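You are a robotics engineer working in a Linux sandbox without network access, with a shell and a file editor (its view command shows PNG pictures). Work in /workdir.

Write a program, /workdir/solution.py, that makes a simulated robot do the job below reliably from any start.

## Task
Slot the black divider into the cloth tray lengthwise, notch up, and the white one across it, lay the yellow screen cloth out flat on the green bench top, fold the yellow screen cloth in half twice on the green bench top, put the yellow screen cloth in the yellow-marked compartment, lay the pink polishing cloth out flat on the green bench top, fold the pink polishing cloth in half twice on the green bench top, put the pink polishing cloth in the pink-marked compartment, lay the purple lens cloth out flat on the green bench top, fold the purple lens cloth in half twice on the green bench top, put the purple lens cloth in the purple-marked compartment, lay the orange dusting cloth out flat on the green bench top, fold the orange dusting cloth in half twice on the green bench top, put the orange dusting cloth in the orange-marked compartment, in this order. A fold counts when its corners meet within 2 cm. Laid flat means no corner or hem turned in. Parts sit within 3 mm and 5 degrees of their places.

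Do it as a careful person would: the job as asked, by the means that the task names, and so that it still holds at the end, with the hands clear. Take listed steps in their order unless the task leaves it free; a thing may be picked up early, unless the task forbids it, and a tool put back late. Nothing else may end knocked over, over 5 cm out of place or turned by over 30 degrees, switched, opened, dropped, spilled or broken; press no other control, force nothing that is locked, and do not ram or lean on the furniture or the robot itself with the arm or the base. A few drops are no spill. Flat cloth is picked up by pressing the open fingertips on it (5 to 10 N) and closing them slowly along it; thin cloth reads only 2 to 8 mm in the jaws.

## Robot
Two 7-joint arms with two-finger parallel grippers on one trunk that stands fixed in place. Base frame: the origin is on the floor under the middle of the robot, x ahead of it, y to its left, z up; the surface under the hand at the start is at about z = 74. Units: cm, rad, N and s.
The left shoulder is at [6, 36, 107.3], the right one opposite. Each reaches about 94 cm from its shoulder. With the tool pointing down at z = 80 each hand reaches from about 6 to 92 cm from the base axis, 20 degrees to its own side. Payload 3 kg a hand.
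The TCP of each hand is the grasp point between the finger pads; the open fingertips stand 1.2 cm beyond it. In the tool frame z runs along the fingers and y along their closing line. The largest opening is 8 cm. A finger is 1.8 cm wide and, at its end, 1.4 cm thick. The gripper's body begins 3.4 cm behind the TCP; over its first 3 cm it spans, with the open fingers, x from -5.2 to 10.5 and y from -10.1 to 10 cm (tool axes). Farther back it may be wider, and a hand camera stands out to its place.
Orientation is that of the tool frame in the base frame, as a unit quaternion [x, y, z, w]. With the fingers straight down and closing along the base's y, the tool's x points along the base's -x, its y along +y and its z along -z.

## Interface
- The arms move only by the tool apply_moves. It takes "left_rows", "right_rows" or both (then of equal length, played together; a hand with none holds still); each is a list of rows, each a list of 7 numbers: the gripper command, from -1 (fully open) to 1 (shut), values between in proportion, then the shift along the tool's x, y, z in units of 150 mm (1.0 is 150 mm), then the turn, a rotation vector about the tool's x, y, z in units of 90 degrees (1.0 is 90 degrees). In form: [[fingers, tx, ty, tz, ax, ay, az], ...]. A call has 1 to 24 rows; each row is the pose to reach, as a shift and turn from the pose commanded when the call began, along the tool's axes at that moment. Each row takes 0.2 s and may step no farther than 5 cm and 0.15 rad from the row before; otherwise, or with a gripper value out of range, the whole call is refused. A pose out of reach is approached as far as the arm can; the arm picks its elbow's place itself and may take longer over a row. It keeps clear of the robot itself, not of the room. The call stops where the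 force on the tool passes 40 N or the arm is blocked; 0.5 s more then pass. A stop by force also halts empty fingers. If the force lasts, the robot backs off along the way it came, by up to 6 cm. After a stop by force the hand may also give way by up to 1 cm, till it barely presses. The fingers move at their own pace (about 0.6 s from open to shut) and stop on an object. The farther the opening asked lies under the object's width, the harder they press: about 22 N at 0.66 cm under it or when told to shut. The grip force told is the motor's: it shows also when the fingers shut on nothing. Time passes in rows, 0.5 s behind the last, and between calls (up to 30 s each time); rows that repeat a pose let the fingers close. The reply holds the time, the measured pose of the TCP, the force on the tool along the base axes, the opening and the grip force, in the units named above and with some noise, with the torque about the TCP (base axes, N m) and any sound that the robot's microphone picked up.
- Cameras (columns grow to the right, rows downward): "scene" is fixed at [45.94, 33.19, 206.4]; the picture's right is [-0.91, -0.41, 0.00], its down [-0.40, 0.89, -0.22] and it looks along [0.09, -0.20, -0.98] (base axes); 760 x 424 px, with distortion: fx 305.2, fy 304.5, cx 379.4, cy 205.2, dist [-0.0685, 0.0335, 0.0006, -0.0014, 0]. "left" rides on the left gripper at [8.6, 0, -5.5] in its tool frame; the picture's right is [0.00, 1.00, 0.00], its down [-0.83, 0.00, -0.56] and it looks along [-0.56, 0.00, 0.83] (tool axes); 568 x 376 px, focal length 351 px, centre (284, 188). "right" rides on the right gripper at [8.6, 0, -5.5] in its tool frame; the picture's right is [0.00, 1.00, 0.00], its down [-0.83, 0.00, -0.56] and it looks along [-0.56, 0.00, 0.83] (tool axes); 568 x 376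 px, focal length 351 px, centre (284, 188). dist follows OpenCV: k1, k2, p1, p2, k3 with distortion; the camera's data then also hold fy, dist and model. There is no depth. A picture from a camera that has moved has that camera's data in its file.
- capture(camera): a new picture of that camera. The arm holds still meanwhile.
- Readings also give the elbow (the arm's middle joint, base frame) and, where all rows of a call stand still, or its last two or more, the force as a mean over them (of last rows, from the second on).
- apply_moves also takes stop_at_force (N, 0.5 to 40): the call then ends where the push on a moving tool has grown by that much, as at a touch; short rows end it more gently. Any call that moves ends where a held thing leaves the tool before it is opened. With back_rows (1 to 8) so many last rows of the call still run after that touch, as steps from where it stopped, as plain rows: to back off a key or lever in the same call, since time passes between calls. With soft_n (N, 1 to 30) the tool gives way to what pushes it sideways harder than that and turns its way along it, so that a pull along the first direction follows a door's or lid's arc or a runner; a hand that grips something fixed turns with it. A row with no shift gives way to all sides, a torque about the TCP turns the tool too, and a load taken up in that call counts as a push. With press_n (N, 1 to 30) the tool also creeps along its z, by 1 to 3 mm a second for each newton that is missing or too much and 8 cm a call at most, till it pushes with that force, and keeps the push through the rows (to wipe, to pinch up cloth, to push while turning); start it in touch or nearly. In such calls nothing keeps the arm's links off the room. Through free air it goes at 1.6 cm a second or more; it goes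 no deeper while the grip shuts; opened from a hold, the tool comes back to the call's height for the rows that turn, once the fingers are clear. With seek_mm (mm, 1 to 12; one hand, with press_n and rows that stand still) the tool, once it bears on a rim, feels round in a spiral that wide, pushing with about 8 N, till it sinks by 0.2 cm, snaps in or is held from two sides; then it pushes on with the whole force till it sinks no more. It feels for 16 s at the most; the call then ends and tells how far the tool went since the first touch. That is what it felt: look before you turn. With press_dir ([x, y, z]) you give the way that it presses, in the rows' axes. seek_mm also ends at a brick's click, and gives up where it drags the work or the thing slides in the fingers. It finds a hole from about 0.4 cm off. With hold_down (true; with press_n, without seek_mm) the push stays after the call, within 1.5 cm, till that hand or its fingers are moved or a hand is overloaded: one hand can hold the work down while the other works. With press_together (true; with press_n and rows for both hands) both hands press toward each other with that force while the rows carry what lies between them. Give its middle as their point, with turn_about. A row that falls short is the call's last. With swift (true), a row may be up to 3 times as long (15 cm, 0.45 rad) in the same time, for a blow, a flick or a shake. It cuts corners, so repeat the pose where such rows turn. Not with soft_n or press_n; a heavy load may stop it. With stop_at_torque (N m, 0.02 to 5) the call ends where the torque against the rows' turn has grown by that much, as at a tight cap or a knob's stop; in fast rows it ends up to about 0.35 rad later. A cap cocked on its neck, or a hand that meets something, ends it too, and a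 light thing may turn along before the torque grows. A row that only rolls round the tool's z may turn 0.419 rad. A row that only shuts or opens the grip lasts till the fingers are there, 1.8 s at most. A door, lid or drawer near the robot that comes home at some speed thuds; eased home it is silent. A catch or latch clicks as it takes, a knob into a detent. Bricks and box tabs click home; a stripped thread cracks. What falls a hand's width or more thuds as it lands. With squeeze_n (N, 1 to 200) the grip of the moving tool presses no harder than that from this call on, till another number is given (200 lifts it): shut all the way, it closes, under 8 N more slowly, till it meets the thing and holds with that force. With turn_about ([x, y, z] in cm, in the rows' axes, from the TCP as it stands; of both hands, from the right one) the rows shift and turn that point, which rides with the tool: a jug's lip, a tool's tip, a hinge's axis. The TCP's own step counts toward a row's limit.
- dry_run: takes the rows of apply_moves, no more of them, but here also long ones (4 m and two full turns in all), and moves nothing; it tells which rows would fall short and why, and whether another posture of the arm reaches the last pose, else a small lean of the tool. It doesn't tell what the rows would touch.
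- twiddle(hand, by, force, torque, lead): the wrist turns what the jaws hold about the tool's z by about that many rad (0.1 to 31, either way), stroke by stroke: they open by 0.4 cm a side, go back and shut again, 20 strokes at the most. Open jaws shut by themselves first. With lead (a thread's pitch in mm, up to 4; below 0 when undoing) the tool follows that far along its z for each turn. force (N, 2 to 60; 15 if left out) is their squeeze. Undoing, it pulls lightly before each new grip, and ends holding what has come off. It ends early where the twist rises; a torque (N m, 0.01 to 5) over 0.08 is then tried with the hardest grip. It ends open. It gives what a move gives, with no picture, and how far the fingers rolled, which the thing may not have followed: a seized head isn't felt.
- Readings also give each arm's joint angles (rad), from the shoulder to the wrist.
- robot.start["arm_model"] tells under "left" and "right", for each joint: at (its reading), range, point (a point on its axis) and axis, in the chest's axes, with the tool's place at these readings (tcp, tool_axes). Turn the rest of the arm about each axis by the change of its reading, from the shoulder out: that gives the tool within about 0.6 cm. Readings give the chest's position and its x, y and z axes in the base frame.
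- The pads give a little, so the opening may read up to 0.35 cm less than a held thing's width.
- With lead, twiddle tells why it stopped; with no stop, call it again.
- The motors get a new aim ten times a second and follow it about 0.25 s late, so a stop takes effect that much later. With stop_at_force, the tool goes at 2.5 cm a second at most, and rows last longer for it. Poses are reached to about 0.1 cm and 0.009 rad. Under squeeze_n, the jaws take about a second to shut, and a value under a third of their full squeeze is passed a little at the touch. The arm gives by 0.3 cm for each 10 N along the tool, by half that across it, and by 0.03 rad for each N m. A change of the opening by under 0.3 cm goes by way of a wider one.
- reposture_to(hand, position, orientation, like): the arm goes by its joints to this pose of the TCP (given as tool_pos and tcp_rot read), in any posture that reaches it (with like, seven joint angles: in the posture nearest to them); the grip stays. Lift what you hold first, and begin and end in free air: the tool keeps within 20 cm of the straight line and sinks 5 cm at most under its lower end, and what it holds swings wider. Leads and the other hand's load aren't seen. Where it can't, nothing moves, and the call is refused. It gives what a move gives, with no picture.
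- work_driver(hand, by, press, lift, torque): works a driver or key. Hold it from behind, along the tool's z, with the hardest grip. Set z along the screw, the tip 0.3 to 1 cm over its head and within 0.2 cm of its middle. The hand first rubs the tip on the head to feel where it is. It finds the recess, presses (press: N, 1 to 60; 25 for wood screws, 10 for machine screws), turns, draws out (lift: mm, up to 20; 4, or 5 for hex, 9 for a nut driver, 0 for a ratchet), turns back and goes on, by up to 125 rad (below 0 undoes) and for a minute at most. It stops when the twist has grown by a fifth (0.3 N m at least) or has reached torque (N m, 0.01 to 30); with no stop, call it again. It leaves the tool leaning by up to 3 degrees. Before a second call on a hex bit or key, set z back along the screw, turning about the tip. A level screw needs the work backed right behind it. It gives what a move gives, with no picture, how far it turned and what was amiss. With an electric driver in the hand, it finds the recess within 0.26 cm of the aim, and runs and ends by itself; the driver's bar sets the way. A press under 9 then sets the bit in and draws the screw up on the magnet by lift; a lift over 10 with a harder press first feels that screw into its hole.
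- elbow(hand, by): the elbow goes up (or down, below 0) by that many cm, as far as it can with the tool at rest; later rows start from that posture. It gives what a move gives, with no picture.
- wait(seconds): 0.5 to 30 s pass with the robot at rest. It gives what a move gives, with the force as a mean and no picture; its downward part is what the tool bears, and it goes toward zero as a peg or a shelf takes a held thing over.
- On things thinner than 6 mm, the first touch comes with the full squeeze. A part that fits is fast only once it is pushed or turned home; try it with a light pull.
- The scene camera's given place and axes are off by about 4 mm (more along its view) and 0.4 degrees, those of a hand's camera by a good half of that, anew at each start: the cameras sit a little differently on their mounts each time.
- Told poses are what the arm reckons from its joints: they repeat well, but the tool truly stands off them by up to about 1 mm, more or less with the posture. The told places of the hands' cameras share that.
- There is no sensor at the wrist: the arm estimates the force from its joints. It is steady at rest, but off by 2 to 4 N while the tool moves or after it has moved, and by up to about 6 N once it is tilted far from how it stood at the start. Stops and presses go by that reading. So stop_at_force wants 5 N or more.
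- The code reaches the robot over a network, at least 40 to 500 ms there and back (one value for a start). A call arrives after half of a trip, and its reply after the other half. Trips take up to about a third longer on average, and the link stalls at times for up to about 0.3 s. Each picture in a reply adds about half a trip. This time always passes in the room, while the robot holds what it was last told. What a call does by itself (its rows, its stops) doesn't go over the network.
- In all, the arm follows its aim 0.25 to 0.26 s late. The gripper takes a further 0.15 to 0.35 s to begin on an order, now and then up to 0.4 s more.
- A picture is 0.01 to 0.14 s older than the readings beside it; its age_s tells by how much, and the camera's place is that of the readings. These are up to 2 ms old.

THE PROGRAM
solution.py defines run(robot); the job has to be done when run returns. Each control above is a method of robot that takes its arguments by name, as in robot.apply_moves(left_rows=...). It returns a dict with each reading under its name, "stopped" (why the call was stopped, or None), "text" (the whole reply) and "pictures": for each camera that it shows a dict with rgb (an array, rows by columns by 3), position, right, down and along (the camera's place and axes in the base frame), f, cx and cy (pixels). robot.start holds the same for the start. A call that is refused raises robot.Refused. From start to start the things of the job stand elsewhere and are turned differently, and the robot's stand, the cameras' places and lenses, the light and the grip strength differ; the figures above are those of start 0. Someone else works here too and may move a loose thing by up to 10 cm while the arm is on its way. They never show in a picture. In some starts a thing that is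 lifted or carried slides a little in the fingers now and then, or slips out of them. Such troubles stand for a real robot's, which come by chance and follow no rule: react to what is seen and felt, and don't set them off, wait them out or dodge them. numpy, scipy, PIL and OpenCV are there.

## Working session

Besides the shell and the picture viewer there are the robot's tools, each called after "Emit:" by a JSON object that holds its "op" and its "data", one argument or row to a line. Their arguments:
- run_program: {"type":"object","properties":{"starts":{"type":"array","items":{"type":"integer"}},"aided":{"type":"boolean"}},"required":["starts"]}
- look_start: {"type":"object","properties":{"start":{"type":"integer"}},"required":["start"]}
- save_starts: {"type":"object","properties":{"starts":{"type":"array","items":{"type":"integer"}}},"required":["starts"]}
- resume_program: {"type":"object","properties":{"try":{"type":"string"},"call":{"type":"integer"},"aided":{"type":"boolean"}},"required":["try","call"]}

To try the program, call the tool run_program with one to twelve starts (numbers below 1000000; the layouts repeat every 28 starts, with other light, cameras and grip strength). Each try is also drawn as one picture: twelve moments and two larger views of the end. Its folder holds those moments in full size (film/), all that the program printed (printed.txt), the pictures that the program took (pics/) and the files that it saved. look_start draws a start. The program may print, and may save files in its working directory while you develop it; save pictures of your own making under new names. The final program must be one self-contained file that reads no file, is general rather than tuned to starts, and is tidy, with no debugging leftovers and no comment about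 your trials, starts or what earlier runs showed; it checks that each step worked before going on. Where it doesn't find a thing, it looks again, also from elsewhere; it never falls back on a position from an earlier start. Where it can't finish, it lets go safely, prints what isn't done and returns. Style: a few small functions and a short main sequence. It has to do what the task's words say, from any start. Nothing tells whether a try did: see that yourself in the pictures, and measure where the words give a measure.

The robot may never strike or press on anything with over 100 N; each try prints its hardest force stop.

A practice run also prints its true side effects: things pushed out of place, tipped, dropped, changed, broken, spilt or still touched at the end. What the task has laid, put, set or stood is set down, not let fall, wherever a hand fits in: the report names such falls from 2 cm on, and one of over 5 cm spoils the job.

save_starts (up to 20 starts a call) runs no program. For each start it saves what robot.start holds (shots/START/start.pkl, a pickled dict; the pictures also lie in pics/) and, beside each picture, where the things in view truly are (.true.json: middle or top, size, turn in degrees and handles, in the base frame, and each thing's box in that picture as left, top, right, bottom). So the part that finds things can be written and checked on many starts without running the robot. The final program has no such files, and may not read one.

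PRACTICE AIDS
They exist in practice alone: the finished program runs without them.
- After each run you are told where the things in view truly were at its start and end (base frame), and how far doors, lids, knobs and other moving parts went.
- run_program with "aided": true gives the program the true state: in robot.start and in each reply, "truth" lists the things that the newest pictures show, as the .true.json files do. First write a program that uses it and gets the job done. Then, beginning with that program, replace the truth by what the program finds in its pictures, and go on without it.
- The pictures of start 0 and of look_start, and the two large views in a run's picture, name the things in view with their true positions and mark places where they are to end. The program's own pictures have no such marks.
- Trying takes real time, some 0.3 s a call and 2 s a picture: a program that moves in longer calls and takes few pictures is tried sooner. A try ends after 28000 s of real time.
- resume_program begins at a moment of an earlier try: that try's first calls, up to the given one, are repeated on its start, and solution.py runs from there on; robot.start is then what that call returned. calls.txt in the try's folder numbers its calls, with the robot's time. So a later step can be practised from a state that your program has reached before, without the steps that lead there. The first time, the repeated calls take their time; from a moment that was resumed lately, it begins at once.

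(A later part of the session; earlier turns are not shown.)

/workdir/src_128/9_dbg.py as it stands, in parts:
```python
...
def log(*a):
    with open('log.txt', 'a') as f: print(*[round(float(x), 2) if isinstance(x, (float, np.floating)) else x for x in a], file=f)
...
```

```bash
cd /workdir && cat > dev/ab.py <<'EOF'
import glob,re,sys,numpy as np
np.set_printoptions(precision=1,suppress=True,linewidth=200,sign=' ')
rows=[]
for d in sorted(sum([glob.glob(f'runs/{a}_*') for a in sys.argv[1:]],[])):
    R={}; v='-'
    for l in open(d+'/log.txt').read().split('\n'):
        if 'variant' in l: v=l.split()[1]
        if 'end moved' in l: em=eval(l.split('moved')[1])
        if 'overhang' in l: rows[-1][2]+=' oh'+l.split()[1]
        m=re.match(r'   rel ([a-z ]+) (\[\[.*\]\]) ([0-9.]+)',l)
        if m:
            R[m[1]]=np.array(eval(m[2]))
            if m[1]=='folded':
                f=R['folded']; s=R['strip']; rows.append([v+d[-3:],np.r_[s[1,0]-s[0,0],s[2,0]-s[3,0],em[0],f[:3,0]-f[3,0],f[:3,1]-f[3,1],f[:2,2],float(m[3])],''])
            if m[1]=='stowed': f=R['stowed']; rows[-1][2]+=f' -> {m[3]} {f[:3,0]-f[3,0]} {f[:3,1]-f[3,1]} {f[:3,2]}'
print('far near moved | along ot it ib | side ot it ib | z ot it | gap')
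for r in sorted(rows,key=lambda r:r[0]): print(*r)
for v in sorted({r[0][0] for r in rows}):
    X=np.array([r[1] for r in rows if r[0][0]==v and r[1][-1]<5]); print(v,len(X),X.mean(0),'\n    ',X.std(0))
EOF
python3 dev/ab.py 128; python3 dev/ab.py 127 | tail -2
```

```text
far near moved | along ot it ib | side ot it ib | z ot it | gap
A206 [-0.3 -0.4  0.5  0.4  0.3 -0.4 -0.3 -0.2 -0.1  1.   0.8  1.2]  oh1.44 -> 1.6 [ 0.5  0.6  0.8] [ 1.3  0.7 -0.1] [ 1.1  1.   0.7]
A224 [ 0.  -0.1  0.6  0.1  0.  -0.1  0.2 -0.1 -0.2  0.6  0.4  0.6]  oh0.91 -> 1.1 [ 0.6  0.8  0.8] [ 0.6  0.4  0.3] [ 1.3  0.9  0.7]
A224 [-0.5 -0.5 -0.   0.3  0.2 -0.9 -0.3  0.3  0.3  0.8  0.5  1.5]  oh1.65 -> 2.0 [-0.1  0.1  0.8] [ 0.9  0.1 -0.9] [ 1.4  1.3  1.1]
A225 [ 0.2  0.1  0.2 -0.4 -1.2  0.   0.5  0.8 -0.2  0.6 -0.6  1.8] 
A226 [-1.1 -0.6  0.8  1.1  1.1 -0.7 -0.2 -0.2  0.5  0.7  0.2  2. ] 
A227 [ 0.2  0.   0.8  0.5 -1.1  1.2  0.   1.2 -1.6  0.6 -0.2  3.6] 
A228 [-0.7 -0.4  1.   0.5 -0.3  0.2 -0.8  0.1 -0.6  0.9  0.1  1.4] 
A229 [ 0.5  0.7  0.6 -2.  -1.3 -0.3 -1.6 -1.2 -0.3  0.8 -0.6  2.6] 
A230 [-0.7 -0.4  0.7  1.   0.8 -0.5 -0.7 -0.5 -0.   1.   0.3  1.8]  oh1.73 -> 1.8 [ 0.  -0.2  0.5] [ 1.4  1.1 -0.2] [ 1.2  0.7  0.7]
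A230 [ 0.6  0.6 -0.1  0.2 -0.2 -0.4  0.1  0.1  0.2  0.8  0.6  0.7]  oh1.63 -> 1.4 [ 0.4  1.   0.5] [ 0.3 -0.5 -0.7] [ 1.5  1.4  1.1]
A231 [ 0.5  0.4  0.6 -0.1 -1.   0.3  0.2  0.4  0.   1.  -0.1  1.6]  oh2.99 -> 1.8 [ 0.4  1.1  0.1] [ 0.2 -1.1  0.3] [ 1.5  0.5  1. ]
A232 [ 0.1  0.   0.6  1.2  1.1 -0.2 -0.5 -0.3 -0.1  0.9  0.6  1.6]  oh1.47 -> 1.9 [ 0.1 -0.1  0.8] [ 1.7  1.4  0. ] [ 1.1  0.9  0.7]
A235 [ 0.6  0.3  0.6  1.6  2.4  0.  -0.7 -0.8 -0.4  0.6  0.4  2.5]  oh1.99 -> 3.3 [-0.7 -1.1  0.3] [ 2.8  3.   0.4] [ 0.9  0.8  0.7]
A247 [-0.4 -0.5  1.2  0.8  1.  -0.8 -0.7 -0.6  0.1  0.8  0.7  2. ]  oh2.18 -> 2.9 [ 1.6  1.1  1.7] [ 2.1  1.6 -0.4] [ 1.7  1.4  1.3]
B224 [-0.3 -0.1  0.5  0.3  0.5 -0.5  0.  -0.3  0.   0.6  0.6  1.1]  oh1.51 -> 1.7 [ 0.4  0.4  0.7] [ 1.1  1.  -0.4] [ 1.5  1.1  0.7]
B225 [-1.1 -0.5  2.4 -1.   0.7 -1.3 -0.8 -0.4  0.7  1.6  0.2  2.3] 
B226 [-0.4 -0.2  1.   0.2 -0.8 -1.  -0.6 -0.5 -0.1  0.7  0.3  1.4]  oh2.55 -> 2.0 [ 0.8  1.4  1.2] [ 1.1 -0.2 -0.6] [ 1.6  0.7  0.6]
B227 [-0.2 -0.2  0.5  0.6 -0.7 -1.7 -0.8 -0.7  0.7  0.8  0.   2.8] 
B228 [-0.4 -0.1  0.5  0.8 -0.3 -1.3 -0.8  0.   1.1  0.8  0.9  2.9] 
B229 [ 0.2  0.4  1.7 -1.3 -2.2  0.2  1.5  1.3 -0.2  1.2 -2.   3.6] 
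B229 [ 2.1  0.1  1.5 -1.3 -2.5 -0.1  1.  -0.1  0.   1.9  0.   2.5]  oh2.6 -> 16.3 [10.3 12.  -4.2] [-6.3 -6.5 -8.8] [ 1.5  0.5  0.5]
B230 [-0.3 -0.3  0.7  0.8  0.9 -0.5 -0.5 -0.7  0.1  0.7  0.6  1.6]  oh1.53 -> 1.9 [ 0.   0.1  0.7] [ 1.2  1.5 -0.3] [ 1.2  1.   0.9]
B231 [-0.1 -0.1  0.8  0.2 -0.7 -0.4 -0.1  0.2 -0.4  0.6  0.4  0.9]  oh2.42 -> 1.1 [ 0.4  0.5  0.7] [ 0.7 -0.4 -0.2] [ 1.1  0.8  0.7]
B232 [ 0.4  0.1  1.6 -2.2 -2.2 -1.4  0.4  0.7  0.4  0.1 -0.2  2.2] 
B235 [-2.1  0.5  1.5 -0.7 -0.2  0.  -0.3 -0.3 -0.2  0.4  1.4  1.3]  oh1.51 -> 2.1 [ 1.8  1.5  0.7] [ 0.5  0.4  0.2] [ 0.8  2.   0.7]
B235 [ 0.1 -0.1  0.6  0.7 -0.1 -1.5 -0.6 -0.3  1.   1.1  0.4  2.9] 
B247 [-0.2  0.   0.8  2.   1.4 -0.8 -1.3 -0.9  0.4  0.5  0.4  3.2] 
A 14 [-0.1 -0.1  0.6  0.4  0.1 -0.2 -0.3 -0.1 -0.2  0.8  0.2  1.8] 
     [ 0.5  0.4  0.3  0.8  1.   0.5  0.5  0.6  0.5  0.1  0.4  0.7]
B 13 [-0.2 -0.   1.1 -0.1 -0.5 -0.8 -0.2 -0.2  0.3  0.8  0.2  2.2] 
     [ 0.9  0.3  0.6  1.1  1.2  0.6  0.8  0.6  0.5  0.5  0.8  0.8]
- 16 [ 0.4  0.2  0.6 -0.3 -0.8 -0.2  0.3  0.4 -0.1  0.7 -0.1  1.9] 
     [ 0.4  0.3  0.3  0.9  0.9  0.4  0.8  0.6  0.2  0.5  0.8  0.7]
```

```bash
cd /workdir; wc -l src/*; cat dev/build.sh; cat src/5_main.py; cat src/9_dbg.py
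```

```text
  229 src/1_core.py
  189 src/2_vision.py
  224 src/3_tray.py
  725 src/4_cloth.py
   48 src/5_main.py
   82 src/9_dbg.py
 1497 total
#!/bin/bash
cd /workdir; cat src/[1-8]*.py src/9_dbg.py $1 > solution.py; python3 -m py_compile solution.py && wc -l solution.py
# ------------------------------------------------------------------ the job

def clear_work_area(rig, site):
    """The orange cloth comes last but lies in the way: heap it at the back of the bench."""
    for shade in DIVIDERS:
        site.stands[shade] = find_divider(rig, "right", shade, site.stand)
    find_cloth(rig, site, "orange")
    put_down(rig, pick_up(rig, site, "orange"), site.tray + [35, 65])


def do_cloth(rig, site, colour):
    NOW.update(col=colour, tag="lay")  #dbg
    outline = lay_flat(rig, site, colour)
    outline = fold_first(rig, site, colour, outline)
    outline = fold_second(rig, colour, outline)
    stow(rig, site, colour, outline)


def persist(step, rig, site, *what, tries=6):
    """Do a step, starting it afresh after each mishap."""
    for tries_left in reversed(range(TUNE("tries", tries))):
        try:
            return step(rig, site, *what)
        except Mishap as mishap:
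            log("MISHAP", rig.state["t"], what, mishap)  #dbg
            set_down(rig, site)
            if not tries_left:
                raise


def run(robot):
    rig = Rig(robot)
    steps = [(fit_divider, shade, "divider") for shade in DIVIDERS] + [(do_cloth, colour, "cloth") for colour in COLOURS]
    steps = steps[TUNE("first", 0):TUNE("steps", 6)]  #dbg
    try:
        site = Site(find_marks(rig, "right"))
        rig.rest["left"][1] += max(site.work[1], 8)
        for hand in ("right", "left"):
            calibrate(rig, hand, site.tray)
        log("MOUNT", {h: m.round(3).tolist() for h, m in rig.mount.items()})  #dbg
        persist(clear_work_area, rig, site)
        while steps:
            persist(steps[0][0], rig, site, steps[0][1])
            log("DONE", steps[0][1], rig.state["t"])  #dbg
            steps.pop(0)
        rig.move({hand: [rig.rest[hand]] for hand in SIDE})
    except Mishap as mishap:
        print(f"Stopped because {mishap}. Not done:", ", ".join(f"the {name} {kind}" for _, name, kind in steps))
import pickle, traceback
np.set_printoptions(precision=2, suppress=True, linewidth=220, legacy='1.25')
NOW = dict(col='orange', shade='black', tag='', tune={}); REC = []; VIEWS = []
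def log(*a):
    with open('log.txt', 'a') as f: print(*[round(float(x), 2) if isinstance(x, (float, np.floating)) else x for x in a], file=f)
def TUNE(k, v): return NOW['tune'].get(k, v)
def truth(rig, key, field='centre'):
    for t in rig.state.get('truth', []):
        if t['name'].startswith(key) and field in t: return t
def tc(rig): return truth(rig, NOW['col'], 'own_corners')
def trace(rig, tracks, options):
    s = rig.state
    miss = {h: float(norm(rig.place(h) - t[-1, :3])) for h, t in tracks.items()}
    with open('trace.txt', 'a') as f:
        print(s['t'], *[f"{h[0]} {rig.measured(h)} F{np.array(s[h+'_force'])} q{np.array(s[h+'_joint angles'])}" for h in tracks], options, s['stopped'] or '', file=f)
    if not options and not s['stopped'] and (max(miss.values()) > 0.6): log('   !!', s['t'], *[round(m, 1) for m in miss.values()], [l[:5] + l[l.find(':'):][:110] for l in s['text'].split('\n') if 'short' in l])
    for l in s['text'].split('\n'):
        if 'sound' in l.lower() or 'heard' in l.lower(): log('   SOUND', s['t'], l[:100])
def thing(rig, hand, tag):
    t = truth(rig, NOW['shade']); y = truth(rig, 'cloth tray')
    log('   ', tag, rig.state['t'], rig.place(hand), 'F', np.array(rig.state[hand + '_force']), t and (t['centre'], t.get('yaw'), t.get('tilt')), y and y['centre'][:2])
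def divider_error(rig, hand, shade, middle, angle):
    NOW['shade'] = shade; t = truth(rig, shade)
    log('divider', shade, hand, middle, angle, t and turned(middle - t['centre'][:2], -t['yaw']))
def grips(rig, hands):
    t = tc(rig); out = []
    for h in hands:
        d = (np.array(t['own_corners']) - rig.place(h)) @ rig.axes(h) if t else np.zeros((1, 3))
        out += [rig.width(h), rig.state[h + '_grasp_force'], d[np.argmin(norm(d))].round(1)]
    log('   grips', *out)
def corners(rig, tag):
    t = tc(rig)
    if t: log('   corners', tag, t['own_corners'])
def aim_error(rig, hand, p, turn):
    t = tc(rig)
    if t:
        c = np.array(t['own_corners']); log('   aim turn', round(turn), 'corner', ((c - p) @ rig.axes(hand))[np.argmin(norm(c - p))].round(1), 'drops', np.sort(HANG_Z - c[:, 2]))
def small(p): return dict(p, rgb=cv2.imencode('.png', p['rgb'])[1])
def keep_view(rig, holder, picture, turn):
    t = tc(rig)
    with open('views.pkl', 'ab') as f: pickle.dump(dict(pic=small(picture), turn=turn, holder=holder, col=NOW['col'], t=rig.state['t'], corners=t and t['own_corners']), f)
def spread_of(t):
    c = np.array(t['own_corners']); return np.sort(norm(c[:, None] - c)[np.triu_indices(4, 1)]).round(1)
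def keep_survey(rig, picture, outline, work):
    t = tc(rig)
    with open('rec.pkl', 'ab') as f: pickle.dump(dict(pic=small(picture), truth=t, col=NOW['col'], tag=NOW['tag'], W=work, t=rig.state['t']), f)
    log(' survey', NOW['col'], NOW['tag'], 't', rig.state['t'], 'area', outline is not None and round(cv2.contourArea(outline)), t and (t['lies_open'], t['top_z']), t and spread_of(t))


N = [0]
def shot(rig, hand, name):
    p = rig.look(hand); N[0] += 1; im = p['rgb'][::-1, ::-1, ::-1][:280, 24:544] if not TUNE('zoom', 0) else cv2.resize(p['rgb'][::-1, ::-1, ::-1][:150, 144:424], (520, 280))
    cv2.imwrite(f'x_{N[0]:02d}{hand[0]}{name}.png', cv2.resize(np.clip(im * (110 / im.mean()), 0, 255).astype(np.uint8), None, fx=.55, fy=.55, interpolation=cv2.INTER_AREA))
_run = run
def run(robot):
    try: _run(robot)
    except Exception: log(traceback.format_exc())

def rel(rig, tag, origin, along):
    t = tc(rig)
    if t: log('   rel', tag, turned(np.array(t['own_corners'])[NOW.get('order', [0, 1, 2, 3])] - [*origin, 74], -heading(along)).round(1).tolist(), spread_of(t)[-1])
def keep_close(rig, picture, near, inward):
    with open('close.pkl', 'ab') as f: pickle.dump(dict(pic=small(picture), truth=tc(rig), col=NOW['col'], order=NOW.get('order'), near=near, inward=inward, t=rig.state['t']), f)

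def side_shot(rig, hand, target, yaw, pitch, dist):
    rig.move({hand: [view_pose(target, dist, yaw, pitch)]}); shot(rig, hand, 'side')

def film(rig, target=None, yaw=0, pitch=0, dist=48, hand='left'):
    if not TUNE('film', 0): return
    if target is not None: rig.move({hand: [view_pose(target, dist, yaw, pitch)]})
    N[0] += 1; im = rig.look(hand)['rgb'][::-1, ::-1, ::-1][110:266, 179:389]
    cv2.imwrite(f'x_{N[0]:02d}film.png', cv2.resize(np.clip(im * (110 / im.mean()), 0, 255).astype(np.uint8), None, fx=4/3, fy=4/3))

def order(rig, box):
    t = tc(rig)
    if t:
        c = np.array(t['own_corners']); k = np.argsort(norm(c[:, :2] - box[2]))
        NOW['order'] = sorted(k[:2], key=lambda i: c[i, 2]) + sorted(k[2:], key=lambda i: -c[i, 2])

def allc(rig, tag):
    t = tc(rig)
    if t: log('   ', tag, rig.width('right'), ((np.array(t['own_corners'])[NOW.get('order', [0, 1, 2, 3])] - rig.place('right')) @ rig.axes('right')).round(1).tolist())
```

```bash
cd /workdir; cat src/1_core.py
```

```text
"""Slot two dividers into a tray, then lay out, fold and stow four cloths.

Lengths are in cm and angles in degrees, in the robot's base frame.
"""
import re
from contextlib import suppress

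import cv2
import numpy as np
from scipy.ndimage import distance_transform_edt, map_coordinates
from scipy.optimize import least_squares
from scipy.spatial.transform import Rotation

SIDE = {"left": 1, "right": -1}
OTHER = {"left": "right", "right": "left"}
SHOULDER = {"left": np.array([6.0, 36.0]), "right": np.array([6.0, -36.0])}
CAMERA_PLACE = np.array([8.6, 0.0, -5.5])
CAMERA_AXIS = np.array([-0.56, 0.0, 0.83])
BENCH_Z = 74.0
TOUCH_Z = BENCH_Z + 1.2
TRAY_FLOOR_Z = BENCH_Z + 0.4
TRAY_RIM_Z = BENCH_Z + 4.0
COLOURS = ("yellow", "pink", "purple", "orange")


class Mishap(Exception):
    """A step did not go as planned."""


# ---------------------------------------------------------------- geometry

def norm(v):
    return np.linalg.norm(v, axis=-1)


def unit(v):
    return v / np.maximum(norm(v), 1e-9)[..., None]


def heading(v):
    return np.degrees(np.arctan2(v[1], v[0]))


def towards(angle):
    return np.array([np.cos(np.radians(angle)), np.sin(np.radians(angle))])


def wrap(angle, span=360):
    return (angle + span / 2) % span - span / 2


def turned(points, angle):
    """Points (2D or 3D) turned about the vertical."""
    size = np.shape(points)[-1]
    return points @ Rotation.from_euler("z", -angle, degrees=True).as_matrix()[:size, :size]


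# ------------------------------------------------------------------ motion

def tool_axes(yaw, pitch=0.0, roll=0.0):
    """Fingers down, camera facing along yaw; pitch swings the fingers forward."""
    return Rotation.from_euler("ZYX", [yaw, -pitch, roll], degrees=True).as_matrix() * [-1, 1, -1]


def tool_angles(axes):
    return Rotation.from_matrix(axes * [-1, 1, -1]).as_euler("ZYX", degrees=True) * [1, -1, 1]


def pose(xy=(None, None), z=None, yaw=None, pitch=None, roll=None, gap=None):
    """A waypoint of a hand; whatever is left out stays as it is."""
    return np.array([xy[0], xy[1], z, yaw, pitch, roll, gap], float)


def view_pose(target, distance, yaw, pitch):
    """The waypoint at which a hand's camera looks at a 3D point."""
    place = target - tool_axes(yaw, pitch) @ (CAMERA_PLACE + distance * CAMERA_AXIS)
    return pose(place, place[2], yaw, pitch, 0)


def bearing(hand, xy):
    return heading(xy - SHOULDER[hand])


def reach(hand, xy):
    return norm(xy - SHOULDER[hand])


def easy_yaw(hand, xy, yaw, span=360):
    """The yaw, give or take whole spans, nearest the middle of the wrist's range."""
    middle = bearing(hand, xy[:2]) - 45 * SIDE[hand]
    return middle + wrap(yaw - middle, span)


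class Rig:
    """The robot, moved by waypoints in the base frame."""

    def __init__(self, robot):
        self.robot = robot
        self.state = robot.start
        self.aim = {hand: self.measured(hand) for hand in SIDE}
        self.mount = {hand: np.zeros(6) for hand in SIDE}
        if len(robot.start.get("pictures") or {}) < 3: robot.start["pictures"] = {h: dict(rgb=np.ones((99, 200, 3)) * FINGER_TINT) for h in SIDE}  #dbg
        self.cast = {hand: colour_cast(robot.start["pictures"][hand]) for hand in SIDE}
        self.rest = {"left": pose((58, 26), 106, -60, 0, 0, 8), "right": pose((44, -60), 106, 60, 0, 0, 8)}

    def place(self, hand):
        return np.array(self.state[hand + "_tool_pos"], float)

    def axes(self, hand):
        return Rotation.from_quat(self.state[hand + "_tcp_rot"]).as_matrix()

    def width(self, hand):
        return self.state[hand + "_width"]

    def holds(self, hand):
        return self.aim[hand][6] < 0.1 and self.width(hand) > 0.11

    def measured(self, hand):
        place = self.place(hand)
        yaw, pitch, roll = tool_angles(self.axes(hand))
        return pose(place, place[2], easy_yaw(hand, place, yaw), pitch, roll, self.width(hand))

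    def look(self, hand):
        picture = remounted(self.robot.capture(camera=hand)["pictures"][hand], self.mount[hand])
        return dict(picture, rgb=np.uint8(np.clip(picture["rgb"] / self.cast[hand] + 0.5, 0, 255)))

    def raise_elbows(self):
        """Bring back an elbow that has drifted to the side; the hands must be in free air.

        The left elbow is kept leaning inward, away from the wall beside it.
        """
        for hand, lean, play in (("left", 0.17, 0.24), ("right", -0.05, 0.2)):
            joints, place = self.state[hand + "_joint angles"], self.measured(hand)
            if abs(joints[2] - lean) > play and place[4] < 35:
                swing, twist = SIDE[hand] * np.radians([-bearing(hand, place[:2]), place[3] - bearing(hand, place[:2])])
                upright = [swing - lean, joints[1], lean, joints[3], 0, joints[5], twist]
                before = self.state["t"]  #dbg
                with suppress(self.robot.Refused):
                    self.state = self.robot.reposture_to(hand=hand, position=place[:3].tolist(), like=[*map(float, upright)],
                                                         orientation=list(self.state[hand + "_tcp_rot"]))
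                log("   elbow", before, self.state["t"] - before, hand, joints[:3], self.state[hand + "_joint angles"][:3], norm(self.place(hand) - place[:3]), self.state["stopped"])  #dbg

    def move(self, ways, pace=4.7, hold=0, smooth=False, **options):
        """Take each hand through its waypoints, in step with the other.

        Returns whether a touch that was asked for ended the move. A knock is a Mishap;
        after a stop without force, the move goes on.
        """
        legs = max(len(way) for way in ways.values())
        paths = np.array([[self.aim[hand]] + way + [pose()] * (legs - len(way)) for hand, way in ways.items()])
        for leg in range(legs):
            paths[:, leg + 1] = np.where(np.isnan(paths[:, leg + 1]), paths[:, leg], paths[:, leg + 1])
        for attempt in range(5):
            paths[:, 0, :6] = [self.measured(hand)[:6] for hand in ways]
            stopped, leg = self.follow(dict(zip(ways, paths)), row_moments(paths, pace, hold, smooth), options)
            if not stopped:
                return False
            if "force" in stopped:
                break
            paths = paths[:, min(leg + (attempt > 1 and "reach" in stopped), paths.shape[1] - 2):]
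        if "reach" in stopped or "force" in stopped and "stop_at_force" in options:
            return "force" in stopped
        raise Mishap(stopped)

    def follow(self, paths, moments, options):
        """Play the rows of some paths; returns why and on which leg they were stopped, if so."""
        for first in range(0, len(moments), 24):
            part = moments[first:first + 24]
            tracks = {hand: np.array([np.interp(part, range(len(path)), column) for column in path.T]).T
                      for hand, path in paths.items()}
            rows = {hand + "_rows": [self.row(hand, point) for point in track] for hand, track in tracks.items()}
            try:
                self.state = self.robot.apply_moves(**rows, **options)
            except self.robot.Refused as refusal:
                self.stay(*paths)
                raise Mishap(f"a move was refused: {refusal}") from None
            trace(self, tracks, options)  #dbg
            stopped, short = self.state["stopped"], re.search("out of reach.*", self.state["text"])
            if short and len(paths) == 2 and not stopped:  # such a row ends a call of both hands
                stopped = short[0]
            found = re.search(r"rows? (\d+)", stopped or "")
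            last = min(int(found[1]), len(part)) - 1 if found else -1
            self.aim.update({hand: track[last] for hand, track in tracks.items()})
            if stopped:
                self.stay(*paths)
                return stopped, int(np.ceil(part[last])) - 1
            if first + 24 < len(moments) and any(norm(self.place(hand) - self.aim[hand][:3]) > 0.25 for hand in paths):
                return "a hand falls short", int(part[-1])
        return None, None

    def feel_down(self, hand):
        """Lower a hand slowly till it touches; returns its height. A stop as it sets off is the joints' friction."""
        start, down = self.place(hand)[2], {hand: [pose(z=TOUCH_Z - 0.4)]}
        self.move(down, pace=0.08, stop_at_force=5)
        if self.place(hand)[2] > start - 0.15:
            log("   false touch", self.state["t"], hand, start, self.place(hand))  #dbg
            self.move({hand: [pose(z=start - 0.3)]}, pace=0.08)
            self.move(down, pace=0.08, stop_at_force=5)
        return self.place(hand)[2]

    def feel_in(self, hand):
        """Press what the shut hand holds on a rim and feel round till it sinks."""
        self.state = self.robot.apply_moves(**{hand + "_rows": [[1, 0, 0, 0, 0, 0, 0]] * 2}, press_n=10, seek_mm=4)
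        log("   seek", self.state["t"], self.place(hand), self.state["stopped"], [l for l in self.state["text"].split("\n") if "seek" in l or "felt" in l or "sank" in l])  #dbg
        self.stay(hand)

    def stay(self, *hands):
        for hand in hands:
            self.aim[hand][:6] = self.measured(hand)[:6]

    def row(self, hand, point):
        axes = self.axes(hand)
        shift = (point[:3] - self.place(hand)) @ axes / 15
        turn = Rotation.from_matrix(axes.T @ tool_axes(*point[3:6])).as_rotvec(degrees=True) / 90
        return [float(value) for value in (np.clip(1 - point[6] / 4, -1, 1), *shift, *turn)]


def row_moments(paths, pace, hold, smooth):
    """Where along the paths' legs the rows fall, so that no row steps too far."""
    step = np.abs(np.diff(paths, axis=1))
    turn = np.hypot(step[..., 3] + step[..., 5], step[..., 4])
    rows = np.maximum(np.maximum(norm(step[..., :3]) / pace, turn / 8).max(axis=0), 1)
    marks = np.append(0, np.cumsum(rows if smooth else np.ceil(rows)))
    share = np.linspace(0, 1, int(np.ceil(marks[-1] * (1.5 if smooth else 1))) + 1)[1:]
    if smooth:
        share = share ** 2 * (3 - 2 * share)
    return np.interp(np.append(share, [1] * hold) * marks[-1], marks, range(len(marks)))
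```

```bash
cd /workdir; cat src/2_vision.py; cat src/3_tray.py
```

```text
# ------------------------------------------------------------------ vision

# Lowest hue, highest hue and lowest saturation.
TINTS = {"yellow": (42, 80, 0.45), "pink": (305, 358, 0.22), "purple": (238, 290, 0.25),
         "orange": (5, 28.5, 0.42), "green": (130, 190, 0.3), "brown": (28.5, 48, 0.27)}
FINGER_TINT = np.array([0.94, 1.025, 1.035])


def colour_cast(picture):
    """A hand camera's gain in each colour, from the grey roots of the open fingers."""
    roots = np.float32(picture["rgb"])[-15:, np.r_[45:85, -85:-45]]
    gain = np.median(roots, axis=(0, 1)) / FINGER_TINT
    return gain / gain.mean()


def remounted(picture, error):
    """The picture with its camera shifted and turned by an error given in the camera's axes."""
    axes = np.array([picture["right"], picture["down"], picture["along"]], float)
    right, down, along = Rotation.from_rotvec(error[3:], degrees=True).as_matrix() @ axes
    return dict(picture, position=picture["position"] + error[:3] @ axes, right=right, down=down, along=along)


def project(picture, points):
    """Pixels at which 3D points show."""
    seen = (points - picture["position"]) @ np.array([picture["right"], picture["down"], picture["along"]]).T
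    return picture["f"] * seen[:, :2] / np.maximum(seen[:, 2:], 1e-3) + [picture["cx"] - 0.5, picture["cy"] - 0.5]


def rays(picture, pixels):
    slope = (np.reshape(pixels, (-1, 2)) - [picture["cx"] - 0.5, picture["cy"] - 0.5]) / picture["f"]
    return slope @ np.array([picture["right"], picture["down"]]) + picture["along"]


def on_level(picture, pixels, z):
    """Where pixels lie on the level plane at height z."""
    ray, eye = rays(picture, pixels), picture["position"]
    return np.float32(eye[:2] + ray[:, :2] * (z - eye[2]) / np.minimum(ray[:, 2:], -1e-3))


def hsv(picture):
    return cv2.split(cv2.cvtColor(cv2.GaussianBlur(np.float32(picture["rgb"]) / 255, (0, 0), 0.8), cv2.COLOR_RGB2HSV))


def tint_mask(picture, colour, against_grey=False):
    low, high, pale = TINTS[colour]
    if against_grey:
        cast = np.median(picture["rgb"], axis=(0, 1))
        picture = dict(picture, rgb=picture["rgb"] / cast * cast.mean())
        low, high, pale = low - 6, high + 8, 0.2
    hue, saturation, value = hsv(picture)
    return np.uint8((hue > low) & (hue < high) & (saturation > pale) & (saturation * value > 0.03))


def square(size):
    return np.ones((size, size), np.uint8)


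def contours(mask, mode=cv2.RETR_EXTERNAL):
    return [c for c in cv2.findContours(mask, mode, cv2.CHAIN_APPROX_NONE)[0] if len(c) > 40]


def middle_of(outline):
    moments = cv2.moments(np.float32(outline))
    return np.array([moments["m10"], moments["m01"]]) / moments["m00"]


def see_marks(picture):
    """Middles of the tray's coloured frames that show whole, by colour."""
    marks = {}
    for colour in COLOURS:
        for contour in contours(tint_mask(picture, colour), cv2.RETR_LIST):
            outline = on_level(picture, contour, TRAY_FLOOR_Z)
            area, box = cv2.contourArea(outline), np.prod(cv2.minAreaRect(outline)[1])
            if cv2.contourArea(contour, oriented=True) > 0 and 85 < area < 135 and area > 0.93 * box:
                marks[colour] = middle_of(outline)
    return marks


def see_bars(picture, shade, top_z):
    """Black or white bars standing over the bench, each as (middle, direction, length) of its top edge."""
    _, saturation, value = hsv(picture)
    green = tint_mask(picture, "green")
    if not green.any():
        return []
    ground = green | tint_mask(picture, "brown")
    bright = value > 0.7 * np.median(value[green > 0])
    bars = []
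    for contour in contours(cv2.morphologyEx(np.uint8((saturation < 0.27) & (bright == (shade == "white"))),
                                             cv2.MORPH_OPEN, square(3))):
        blob = cv2.drawContours(np.zeros_like(green), [contour], 0, 1, -1)
        around = cv2.dilate(blob, square(11)) > cv2.dilate(blob, square(7))
        outline = on_level(picture, contour, top_z)
        _, size, angle = cv2.minAreaRect(outline)
        if max(size) < 12 or min(size) > 7 or ground[around].mean() < 0.55:
            continue
        angle += 90 * (size[0] < size[1])
        along, across = turned(outline - picture["position"][:2], -angle).T
        far = np.percentile(across, 90 if across.mean() > 0 else 10)
        middle = [(along.min() + along.max()) / 2, far - 0.15 * np.sign(far)]
        bars.append((picture["position"][:2] + turned(middle, angle), angle, np.ptp(along)))
    return bars


def see_cloth(picture, colour, z=BENCH_Z + 0.15):
    """Outline of a cloth that lies at height z, or None."""
    core = cv2.morphologyEx(tint_mask(picture, colour), cv2.MORPH_OPEN, square(3))
    solid = cv2.erode(core, square(21))
    outlines = [on_level(picture, contour, z) for contour in contours(core)
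                if (cv2.drawContours(np.zeros_like(core), [contour], 0, 1, -1) & solid).any()]
    outlines = [outline for outline in outlines if 25 < cv2.contourArea(outline) < 900]
    return max(outlines, key=cv2.contourArea, default=None)


def see_spread(picture, colour):
    """The places on the bench's level at which a colour shows."""
    mask = cv2.morphologyEx(tint_mask(picture, colour), cv2.MORPH_OPEN, square(5))
    return on_level(picture, np.argwhere(mask)[:, ::-1], BENCH_Z)


def see_rumples(picture, outline, z):
    """How strongly the brightness changes inside an outline, as it does at ridges and stray hems."""
    grid = middle_of(outline) + np.mgrid[-14:14:0.1, -14:14:0.1].reshape(2, -1).T
    pixels = np.float32(project(picture, np.column_stack([grid, np.full(len(grid), z)]))).reshape(280, 280, 2)
    value = cv2.GaussianBlur(cv2.remap(hsv(picture)[2], pixels, None, cv2.INTER_LINEAR), (0, 0), 1.5)
    inside = cv2.fillPoly(np.zeros((280, 280), np.uint8), [np.int32((outline - grid[0]) * 10)[:, ::-1].copy()], 1)
    change = np.hypot(*np.gradient(np.log(value + 0.01), 0.1)) * (distance_transform_edt(inside) > 17)
    return np.sort(change, axis=None)[-100]


def colours_along(picture, places, z):
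    """The colours that show at a row of places, about height z."""
    points = np.array([[*xy, z + rise] for rise in (-0.3, 0, 0.3) for xy in places])
    pixels = np.float32(project(picture, points)).reshape(3, -1, 2)
    return cv2.remap(np.float32(picture["rgb"]), pixels, None, cv2.INTER_LINEAR, borderMode=cv2.BORDER_REPLICATE).mean(axis=0)


def see_notch(picture, middle, angle, z):
    """Where a bar's face is cut through at height z, or None."""
    along = np.arange(-8, 8, 0.04)
    face = colours_along(picture, middle + along[:, None] * towards(angle), z)
    before, after = np.roll(face, 16, axis=0), np.roll(face, -16, axis=0)
    narrowness = norm(face - (before + after) / 2) - norm(before - after)
    peak = narrowness.argmax()
    contrast = norm(face - (before + after)[peak] / 2) * (np.abs(along - along[peak]) < 0.64)
    log("   notch", narrowness[peak], along[peak])  #dbg
    return middle + along[contrast > contrast.max() / 2].mean() * towards(angle) if narrowness[peak] > 18 else None


def see_dark_line(picture, place, angle, z):
    """Where a black bar, seen from above, crosses a line through a place. Its sharp edge tells it from its shadow."""
    run = np.arange(-13, 13, 0.04)
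    value = colours_along(picture, place + run[:, None] * towards(angle), z).max(axis=1)
    fall = (np.roll(value, 4) - np.roll(value, -4)) * (np.abs(run - run[value.argmin()]) < 1.2)
    edge = np.abs(fall).argmax()
    return place + (run[edge] + 0.22 * np.sign(fall[edge])) * towards(angle) if value.min() < 0.65 * np.median(value) else None


def see_corners(outline):
    """Sharp outward corners of an outline, each as (tip, one edge's direction, the other's)."""
    ring = outline if cv2.contourArea(outline, oriented=True) > 0 else outline[::-1]
    ring = np.vstack([ring, ring[:1]])
    run = np.append(0, np.cumsum(norm(np.diff(ring, axis=0))))
    ring = np.column_stack([np.interp(np.arange(0, run[-1], 0.1), run, column) for column in ring.T])
    ahead = unit(np.roll(ring, -35, axis=0) - np.roll(ring, -6, axis=0))
    behind = unit(np.roll(ring, 35, axis=0) - np.roll(ring, 6, axis=0))
    chord = unit(np.roll(ring, -20, axis=0) - np.roll(ring, 20, axis=0))
    bulge = np.sum((ring - np.roll(ring, 20, axis=0)) * turned(chord, -90), axis=1)
    peaks = (bulge > 0.8) & (bulge == np.max([np.roll(bulge, shift) for shift in range(-15, 16)], axis=0))
    return list(zip(ring[peaks], ahead[peaks], behind[peaks]))


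def see_rectangle(outline, ahead=0):
    """Corners of the four-sided fit to an outline, looking ahead: near left, near right, far right, far left."""
    middle, _, angle = cv2.minAreaRect(outline)
    facings = ahead + wrap(angle - ahead, 90) + np.array([90, 180, 270, 0])
    points = np.column_stack([outline - middle, np.ones(len(outline))])
    lines = np.array([[*towards(side), -np.max(points[:, :2] @ towards(side))] for side in facings])
    for _ in range(3):
        depths = -points @ lines.T
        clear = np.sort(depths)[:, 1] > 1.5
        for index, side in enumerate(facings):
            out, along = turned(points[clear & (depths.argmin(axis=1) == index), :2], -side).T
            if len(out) > 20:
                slope, offset = np.polyfit(along, out, 1)
                lines[index] = np.append(turned([1, -slope], side), -offset) / np.hypot(1, slope)
    meets = np.cross(lines, np.roll(lines, -1, axis=0))
    return middle + meets[:, :2] / meets[:, 2:]


# ------------------------------------------------------- tray and dividers

# Length, direction in the tray and height of the notch's middle over the lower edge.
DIVIDERS = {"black": (34.2, 0, 2.7), "white": (32.2, 90, 0.7)}
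DIVIDER_HEIGHT = 3.4
STAND_Z = BENCH_Z + 0.8
GRIP_HEIGHT = 2.2
GRIP_OFFSET = 2.2


def look_at(rig, hand, xy, turn=0, distance=50):
    """Picture of a place on the bench, from as nearly above as the arm reaches."""
    xy = np.array(xy, float)
    pitch = np.interp(reach(hand, xy), [45, 85], [-25, 8])
    view = view_pose(np.append(xy, BENCH_Z), distance, bearing(hand, xy) + turn, pitch)
    rig.move({hand: [view], OTHER[hand]: [rig.rest[OTHER[hand]]]})
    rig.raise_elbows()
    return rig.look(hand)


def tray_pose(marks):
    """Middle of the tray and the direction of its long side."""
    corners = np.array(list(marks.values()))
    spokes = sorted(corners - corners.mean(axis=0), key=heading)
    sides = spokes[0] + spokes[1], spokes[1] + spokes[2]
    long_side, short_side = sorted(sides, key=norm, reverse=True)
    angle = heading(long_side)
    return corners.mean(axis=0), angle + wrap(heading(short_side) - angle, 90) / 2


class Site:
    """Where things on the bench were last seen."""

    def __init__(self, marks):
        self.marks = marks
        self.stands = {}
        self.cloths = {}
        self.edge = None
        self.right_edge = self.tray[1] - 24

    @property
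    def tray(self):
        return tray_pose(self.marks)[0]

    @property
    def stand(self):
        return np.mean([middle for middle, _ in self.stands.values()] or [self.tray + [24, 25]], axis=0)

    @property
    def work(self):
        """Middle of the free patch of bench beside the tray."""
        return np.array([48, max(self.tray[1] + 38, 0)])

    def note_cloths(self, picture):
        """Keep and return the outlines of the cloths that a picture shows on the bench."""
        seen = {colour: see_cloth(picture, colour) for colour in COLOURS}
        self.cloths = {colour: outline for colour, outline in seen.items()
                       if outline is not None and middle_of(outline)[1] > self.right_edge}
        return self.cloths

    def room_at(self, xy):
        """How far a place is from the walls and bars that a finger must not come down on."""
        run = np.linspace(-17, 17, 35)[:, None]
        tray, angle = tray_pose(self.marks)
        walls = [(tray + offset * towards(side + 90), side) for side in (angle, angle + 90) for offset in (-17, 0, 17)]
        return min(norm(middle + run * towards(side) - xy).min() for middle, side in walls + list(self.stands.values()))


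def find_marks(rig, hand, known=None):
    """All four marks of the tray. Once their pattern is known, seeing some of them is enough."""
    guess = tray_pose(known)[0] if known else (45, -30)
    places = [guess, (45, -42), (45, -18), (58, -30)]
    for attempt in range(8):
        seen = see_marks(look_at(rig, hand, places.pop(0), (0, 20, -20)[attempt % 3] - 20 * (hand == "left")))
        log("   marks", seen)  #dbg
        if len(seen) == len(COLOURS):
            return seen
        if known and seen:
            before, now = (np.array([marks[colour] for colour in seen]) for marks in (known, seen))
            angle = heading(now[-1] - now[0]) - heading(before[-1] - before[0])
            return {colour: now.mean(axis=0) + turned(xy - before.mean(axis=0), angle) for colour, xy in known.items()}
        places.insert(0 if seen else len(places), np.mean(list(seen.values()), axis=0) if seen else guess)
    raise Mishap("the tray was not found")


def calibrate(rig, hand, tray):
    """Find how the hand's camera really sits, from the tray's marks seen from several sides."""
    pictures = [look_at(rig, hand, tray, turn, distance) for turn, distance in ((50, 52), (0, 42), (-50, 52))]
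    sights = [(picture, COLOURS.index(colour), project(picture, np.array([[*xy, TRAY_FLOOR_Z]])))
              for picture in pictures for colour, xy in see_marks(picture).items()]

    def misfit(unknown):
        marks = np.column_stack([tray + unknown[6:].reshape(4, 2), [TRAY_FLOOR_Z] * 4])
        misses = [project(remounted(picture, unknown[:6]), marks[[mark]]) - pixel for picture, mark, pixel in sights]
        return np.append(misses, 1.5 * unknown[:6])

    rig.mount[hand] = rig.mount[hand] + least_squares(misfit, np.zeros(14)).x[:6]
    fit = least_squares(misfit, np.zeros(14)); log("calib", hand, len(sights), fit.x[:6], "rms", fit.fun[:-6].std().round(2), "tray", tray + fit.x[6:].reshape(4, 2).mean(0))  #dbg


def find_divider(rig, hand, shade, guess):
    """Middle and direction of a divider in its stand, with its notch the right way up."""
    length, _, notch_height = DIVIDERS[shade]
    for place in (guess, (68, -20), (68, 5), (55, -5)):
        picture = look_at(rig, hand, place, -bearing(hand, np.array(place)) / 2)
        for closer in range(4):
            bars = [bar for bar in see_bars(picture, shade, STAND_Z + DIVIDER_HEIGHT) if bar[2] < length + 2]
            log("   bars", shade, bars)  #dbg
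            if not bars:
                break
            middle, angle, seen = max(bars, key=lambda bar: bar[2])
            if closer and seen > length / 2 and norm(middle - place) < 3:
                notch = see_notch(picture, middle, angle, STAND_Z + notch_height)
                if notch is not None:
                    return notch, angle
            place = middle
            rig.move({hand: [view_pose(np.append(place, STAND_Z + 3), 33 + closer, wrap(angle + 90, 180), 2 * closer)]})
            picture = rig.look(hand)
    raise Mishap(f"the {shade} divider was not found")


def divider_grip(hand, middle, angle):
    """Where and at what yaw a hand holds a divider, clear of the notch."""
    facing = bearing(hand, middle) - 20 * SIDE[hand]
    yaw = facing + wrap(angle - facing, 180)
    return middle - GRIP_OFFSET * towards(yaw), yaw


def take_divider(rig, hand, middle, angle, floor_z):
    xy, yaw = divider_grip(hand, middle, angle)
    rig.move({hand: [pose(xy - 3 * unit(xy - SHOULDER[hand]), BENCH_Z + 14, yaw, 0, 0, 3), pose(xy, floor_z + 5.5)]})
    if not rig.move({hand: [pose(z=floor_z + GRIP_HEIGHT)]}, stop_at_force=8):
        rig.move({hand: [pose(gap=1), pose(gap=0)]}, hold=1)
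    rig.move({hand: [pose(z=floor_z + GRIP_HEIGHT + 2), pose(z=TRAY_RIM_Z + 6)]}, pace=2)
    log("  took", rig.width(hand))  #dbg


def lower_divider(rig, hand, middle, angle):
    """Lower a divider into the tray, jiggling and feeling it into its slots; tells whether it reached the floor."""
    xy, yaw = divider_grip(hand, middle, angle)
    home = TRAY_FLOOR_Z + GRIP_HEIGHT
    rig.move({hand: [pose(xy, home + 7.5, yaw, 0, 0), pose(z=home + 5)]}, pace=3.5)
    if not rig.holds(hand):
        raise Mishap("the divider is not in the fingers")
    jiggle = [pose(xy + turned([0.3, 0.12] * towards(45 * step), yaw), home + 3.9 - 0.04 * step) for step in range(36)]
    if rig.move({hand: [pose(z=home + 4)] + jiggle + [pose(xy), pose(z=home - 0.1)]}, pace=0.3, stop_at_force=8):
        rig.move({hand: [pose(xy + (rig.place(hand)[:2] - xy) @ towards(yaw) * towards(yaw))]})
    thing(rig, hand, "down")  #dbg
    height = np.inf
    while home + 0.5 < rig.place(hand)[2] < height - 0.3:
        height = rig.place(hand)[2]
        rig.feel_in(hand)
        thing(rig, hand, "sought")  #dbg
    if rig.place(hand)[2] < home + 0.5:
        return True
    rig.move({hand: [pose(z=home + 9)]}, pace=1)
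    return False


def press_home(rig, hand):
    """Let go of a divider, press on its top edge and check its height."""
    top = TRAY_FLOOR_Z + DIVIDER_HEIGHT + TOUCH_Z - BENCH_Z
    rig.move({hand: [pose(gap=2), pose(), pose(z=top + 1.2), pose(), pose(gap=0)]}, pace=2)
    touched = rig.move({hand: [pose(z=top - 0.6)]}, pace=0.2, stop_at_force=7)
    height = rig.place(hand)[2] - top
    thing(rig, hand, f"pressed {touched} {height:.2f}")  #dbg
    rig.move({hand: [pose(z=top + 8), pose(gap=8)]})
    if not touched or abs(height) > 0.2:
        raise Mishap("a divider does not stand on the tray's floor")


def stand_on_bench(rig, site, hand):
    """Stand the divider that a hand holds on its edge in the work area, loose between the fingers; returns its place."""
    xy, yaw = divider_grip(hand, site.work - [0, 10], 0)
    rig.move({hand: [pose(z=TRAY_RIM_Z + 8), pose(xy, yaw=yaw, pitch=0, roll=0), pose(z=BENCH_Z + 6)]}, pace=3.5)
    rig.move({hand: [pose(z=BENCH_Z + GRIP_HEIGHT - 0.5)]}, pace=0.3, stop_at_force=8)
    rig.move({hand: [pose(gap=0.8), pose(), pose(), pose(z=BENCH_Z + GRIP_HEIGHT)]}, pace=0.5)
    thing(rig, hand, "stood")  #dbg
    return xy + GRIP_OFFSET * towards(yaw), yaw


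def slot_in(rig, site, hand, shade):
    """Set the divider that a hand holds into the tray; if it will not go in, renew the grip on the bench."""
    for _ in range(3):
        tray, angle = tray_pose(site.marks)
        log("  tray", tray, angle)  #dbg
        if lower_divider(rig, hand, tray, angle + DIVIDERS[shade][1]):
            return press_home(rig, hand)
        stand_on_bench(rig, site, hand)
        rig.move({hand: [pose(gap=0), pose(), pose(), pose(z=TRAY_RIM_Z + 6)]}, pace=2)
        site.marks = find_marks(rig, hand, site.marks)
    site.stands[shade] = stand_on_bench(rig, site, hand)
    rig.move({hand: [pose(gap=3), pose(), pose(), pose(z=BENCH_Z + 14)]})
    raise Mishap(f"the {shade} divider would not go in")


def beside_slots(rig, site):
    """Middle and direction of the black divider if an end of it has missed its slot, else None."""
    site.marks = find_marks(rig, "right", site.marks)
    picture, (tray, angle) = rig.look("right"), tray_pose(site.marks)
    slots = [tray + run * towards(angle) for run in (-15, 15)]
    ends = [see_dark_line(picture, slot, angle + 90, TRAY_FLOOR_Z + DIVIDER_HEIGHT / 2) for slot in slots]
    if any(end is None for end in ends):
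        raise Mishap("the black divider does not show in the tray")
    log("  seat", turned(np.subtract(ends, slots), -angle)[:, 1])  #dbg
    return (np.mean(ends, axis=0), heading(ends[1] - ends[0])) if norm(np.subtract(ends, slots)).max() > 0.4 else None


def fit_divider(rig, site, shade):
    """Take a divider from its stand to its slots. The white one only goes down if both are in place."""
    hand = min(SIDE, key=lambda hand: max(reach(hand, site.stands[shade][0]), reach(hand, site.tray)))
    site.marks = find_marks(rig, hand, site.marks)
    site.stands[shade] = find_divider(rig, hand, shade, site.stands[shade][0])
    divider_error(rig, hand, shade, *site.stands[shade])  #dbg
    take_divider(rig, hand, *site.stands[shade], STAND_Z)
    for _ in range(5):
        slot_in(rig, site, hand, shade)
        hand, astray = "right", shade == "black" and beside_slots(rig, site)
        if not astray:
            return
        take_divider(rig, hand, *astray, TRAY_FLOOR_Z)
    slot_in(rig, site, hand, shade)
```

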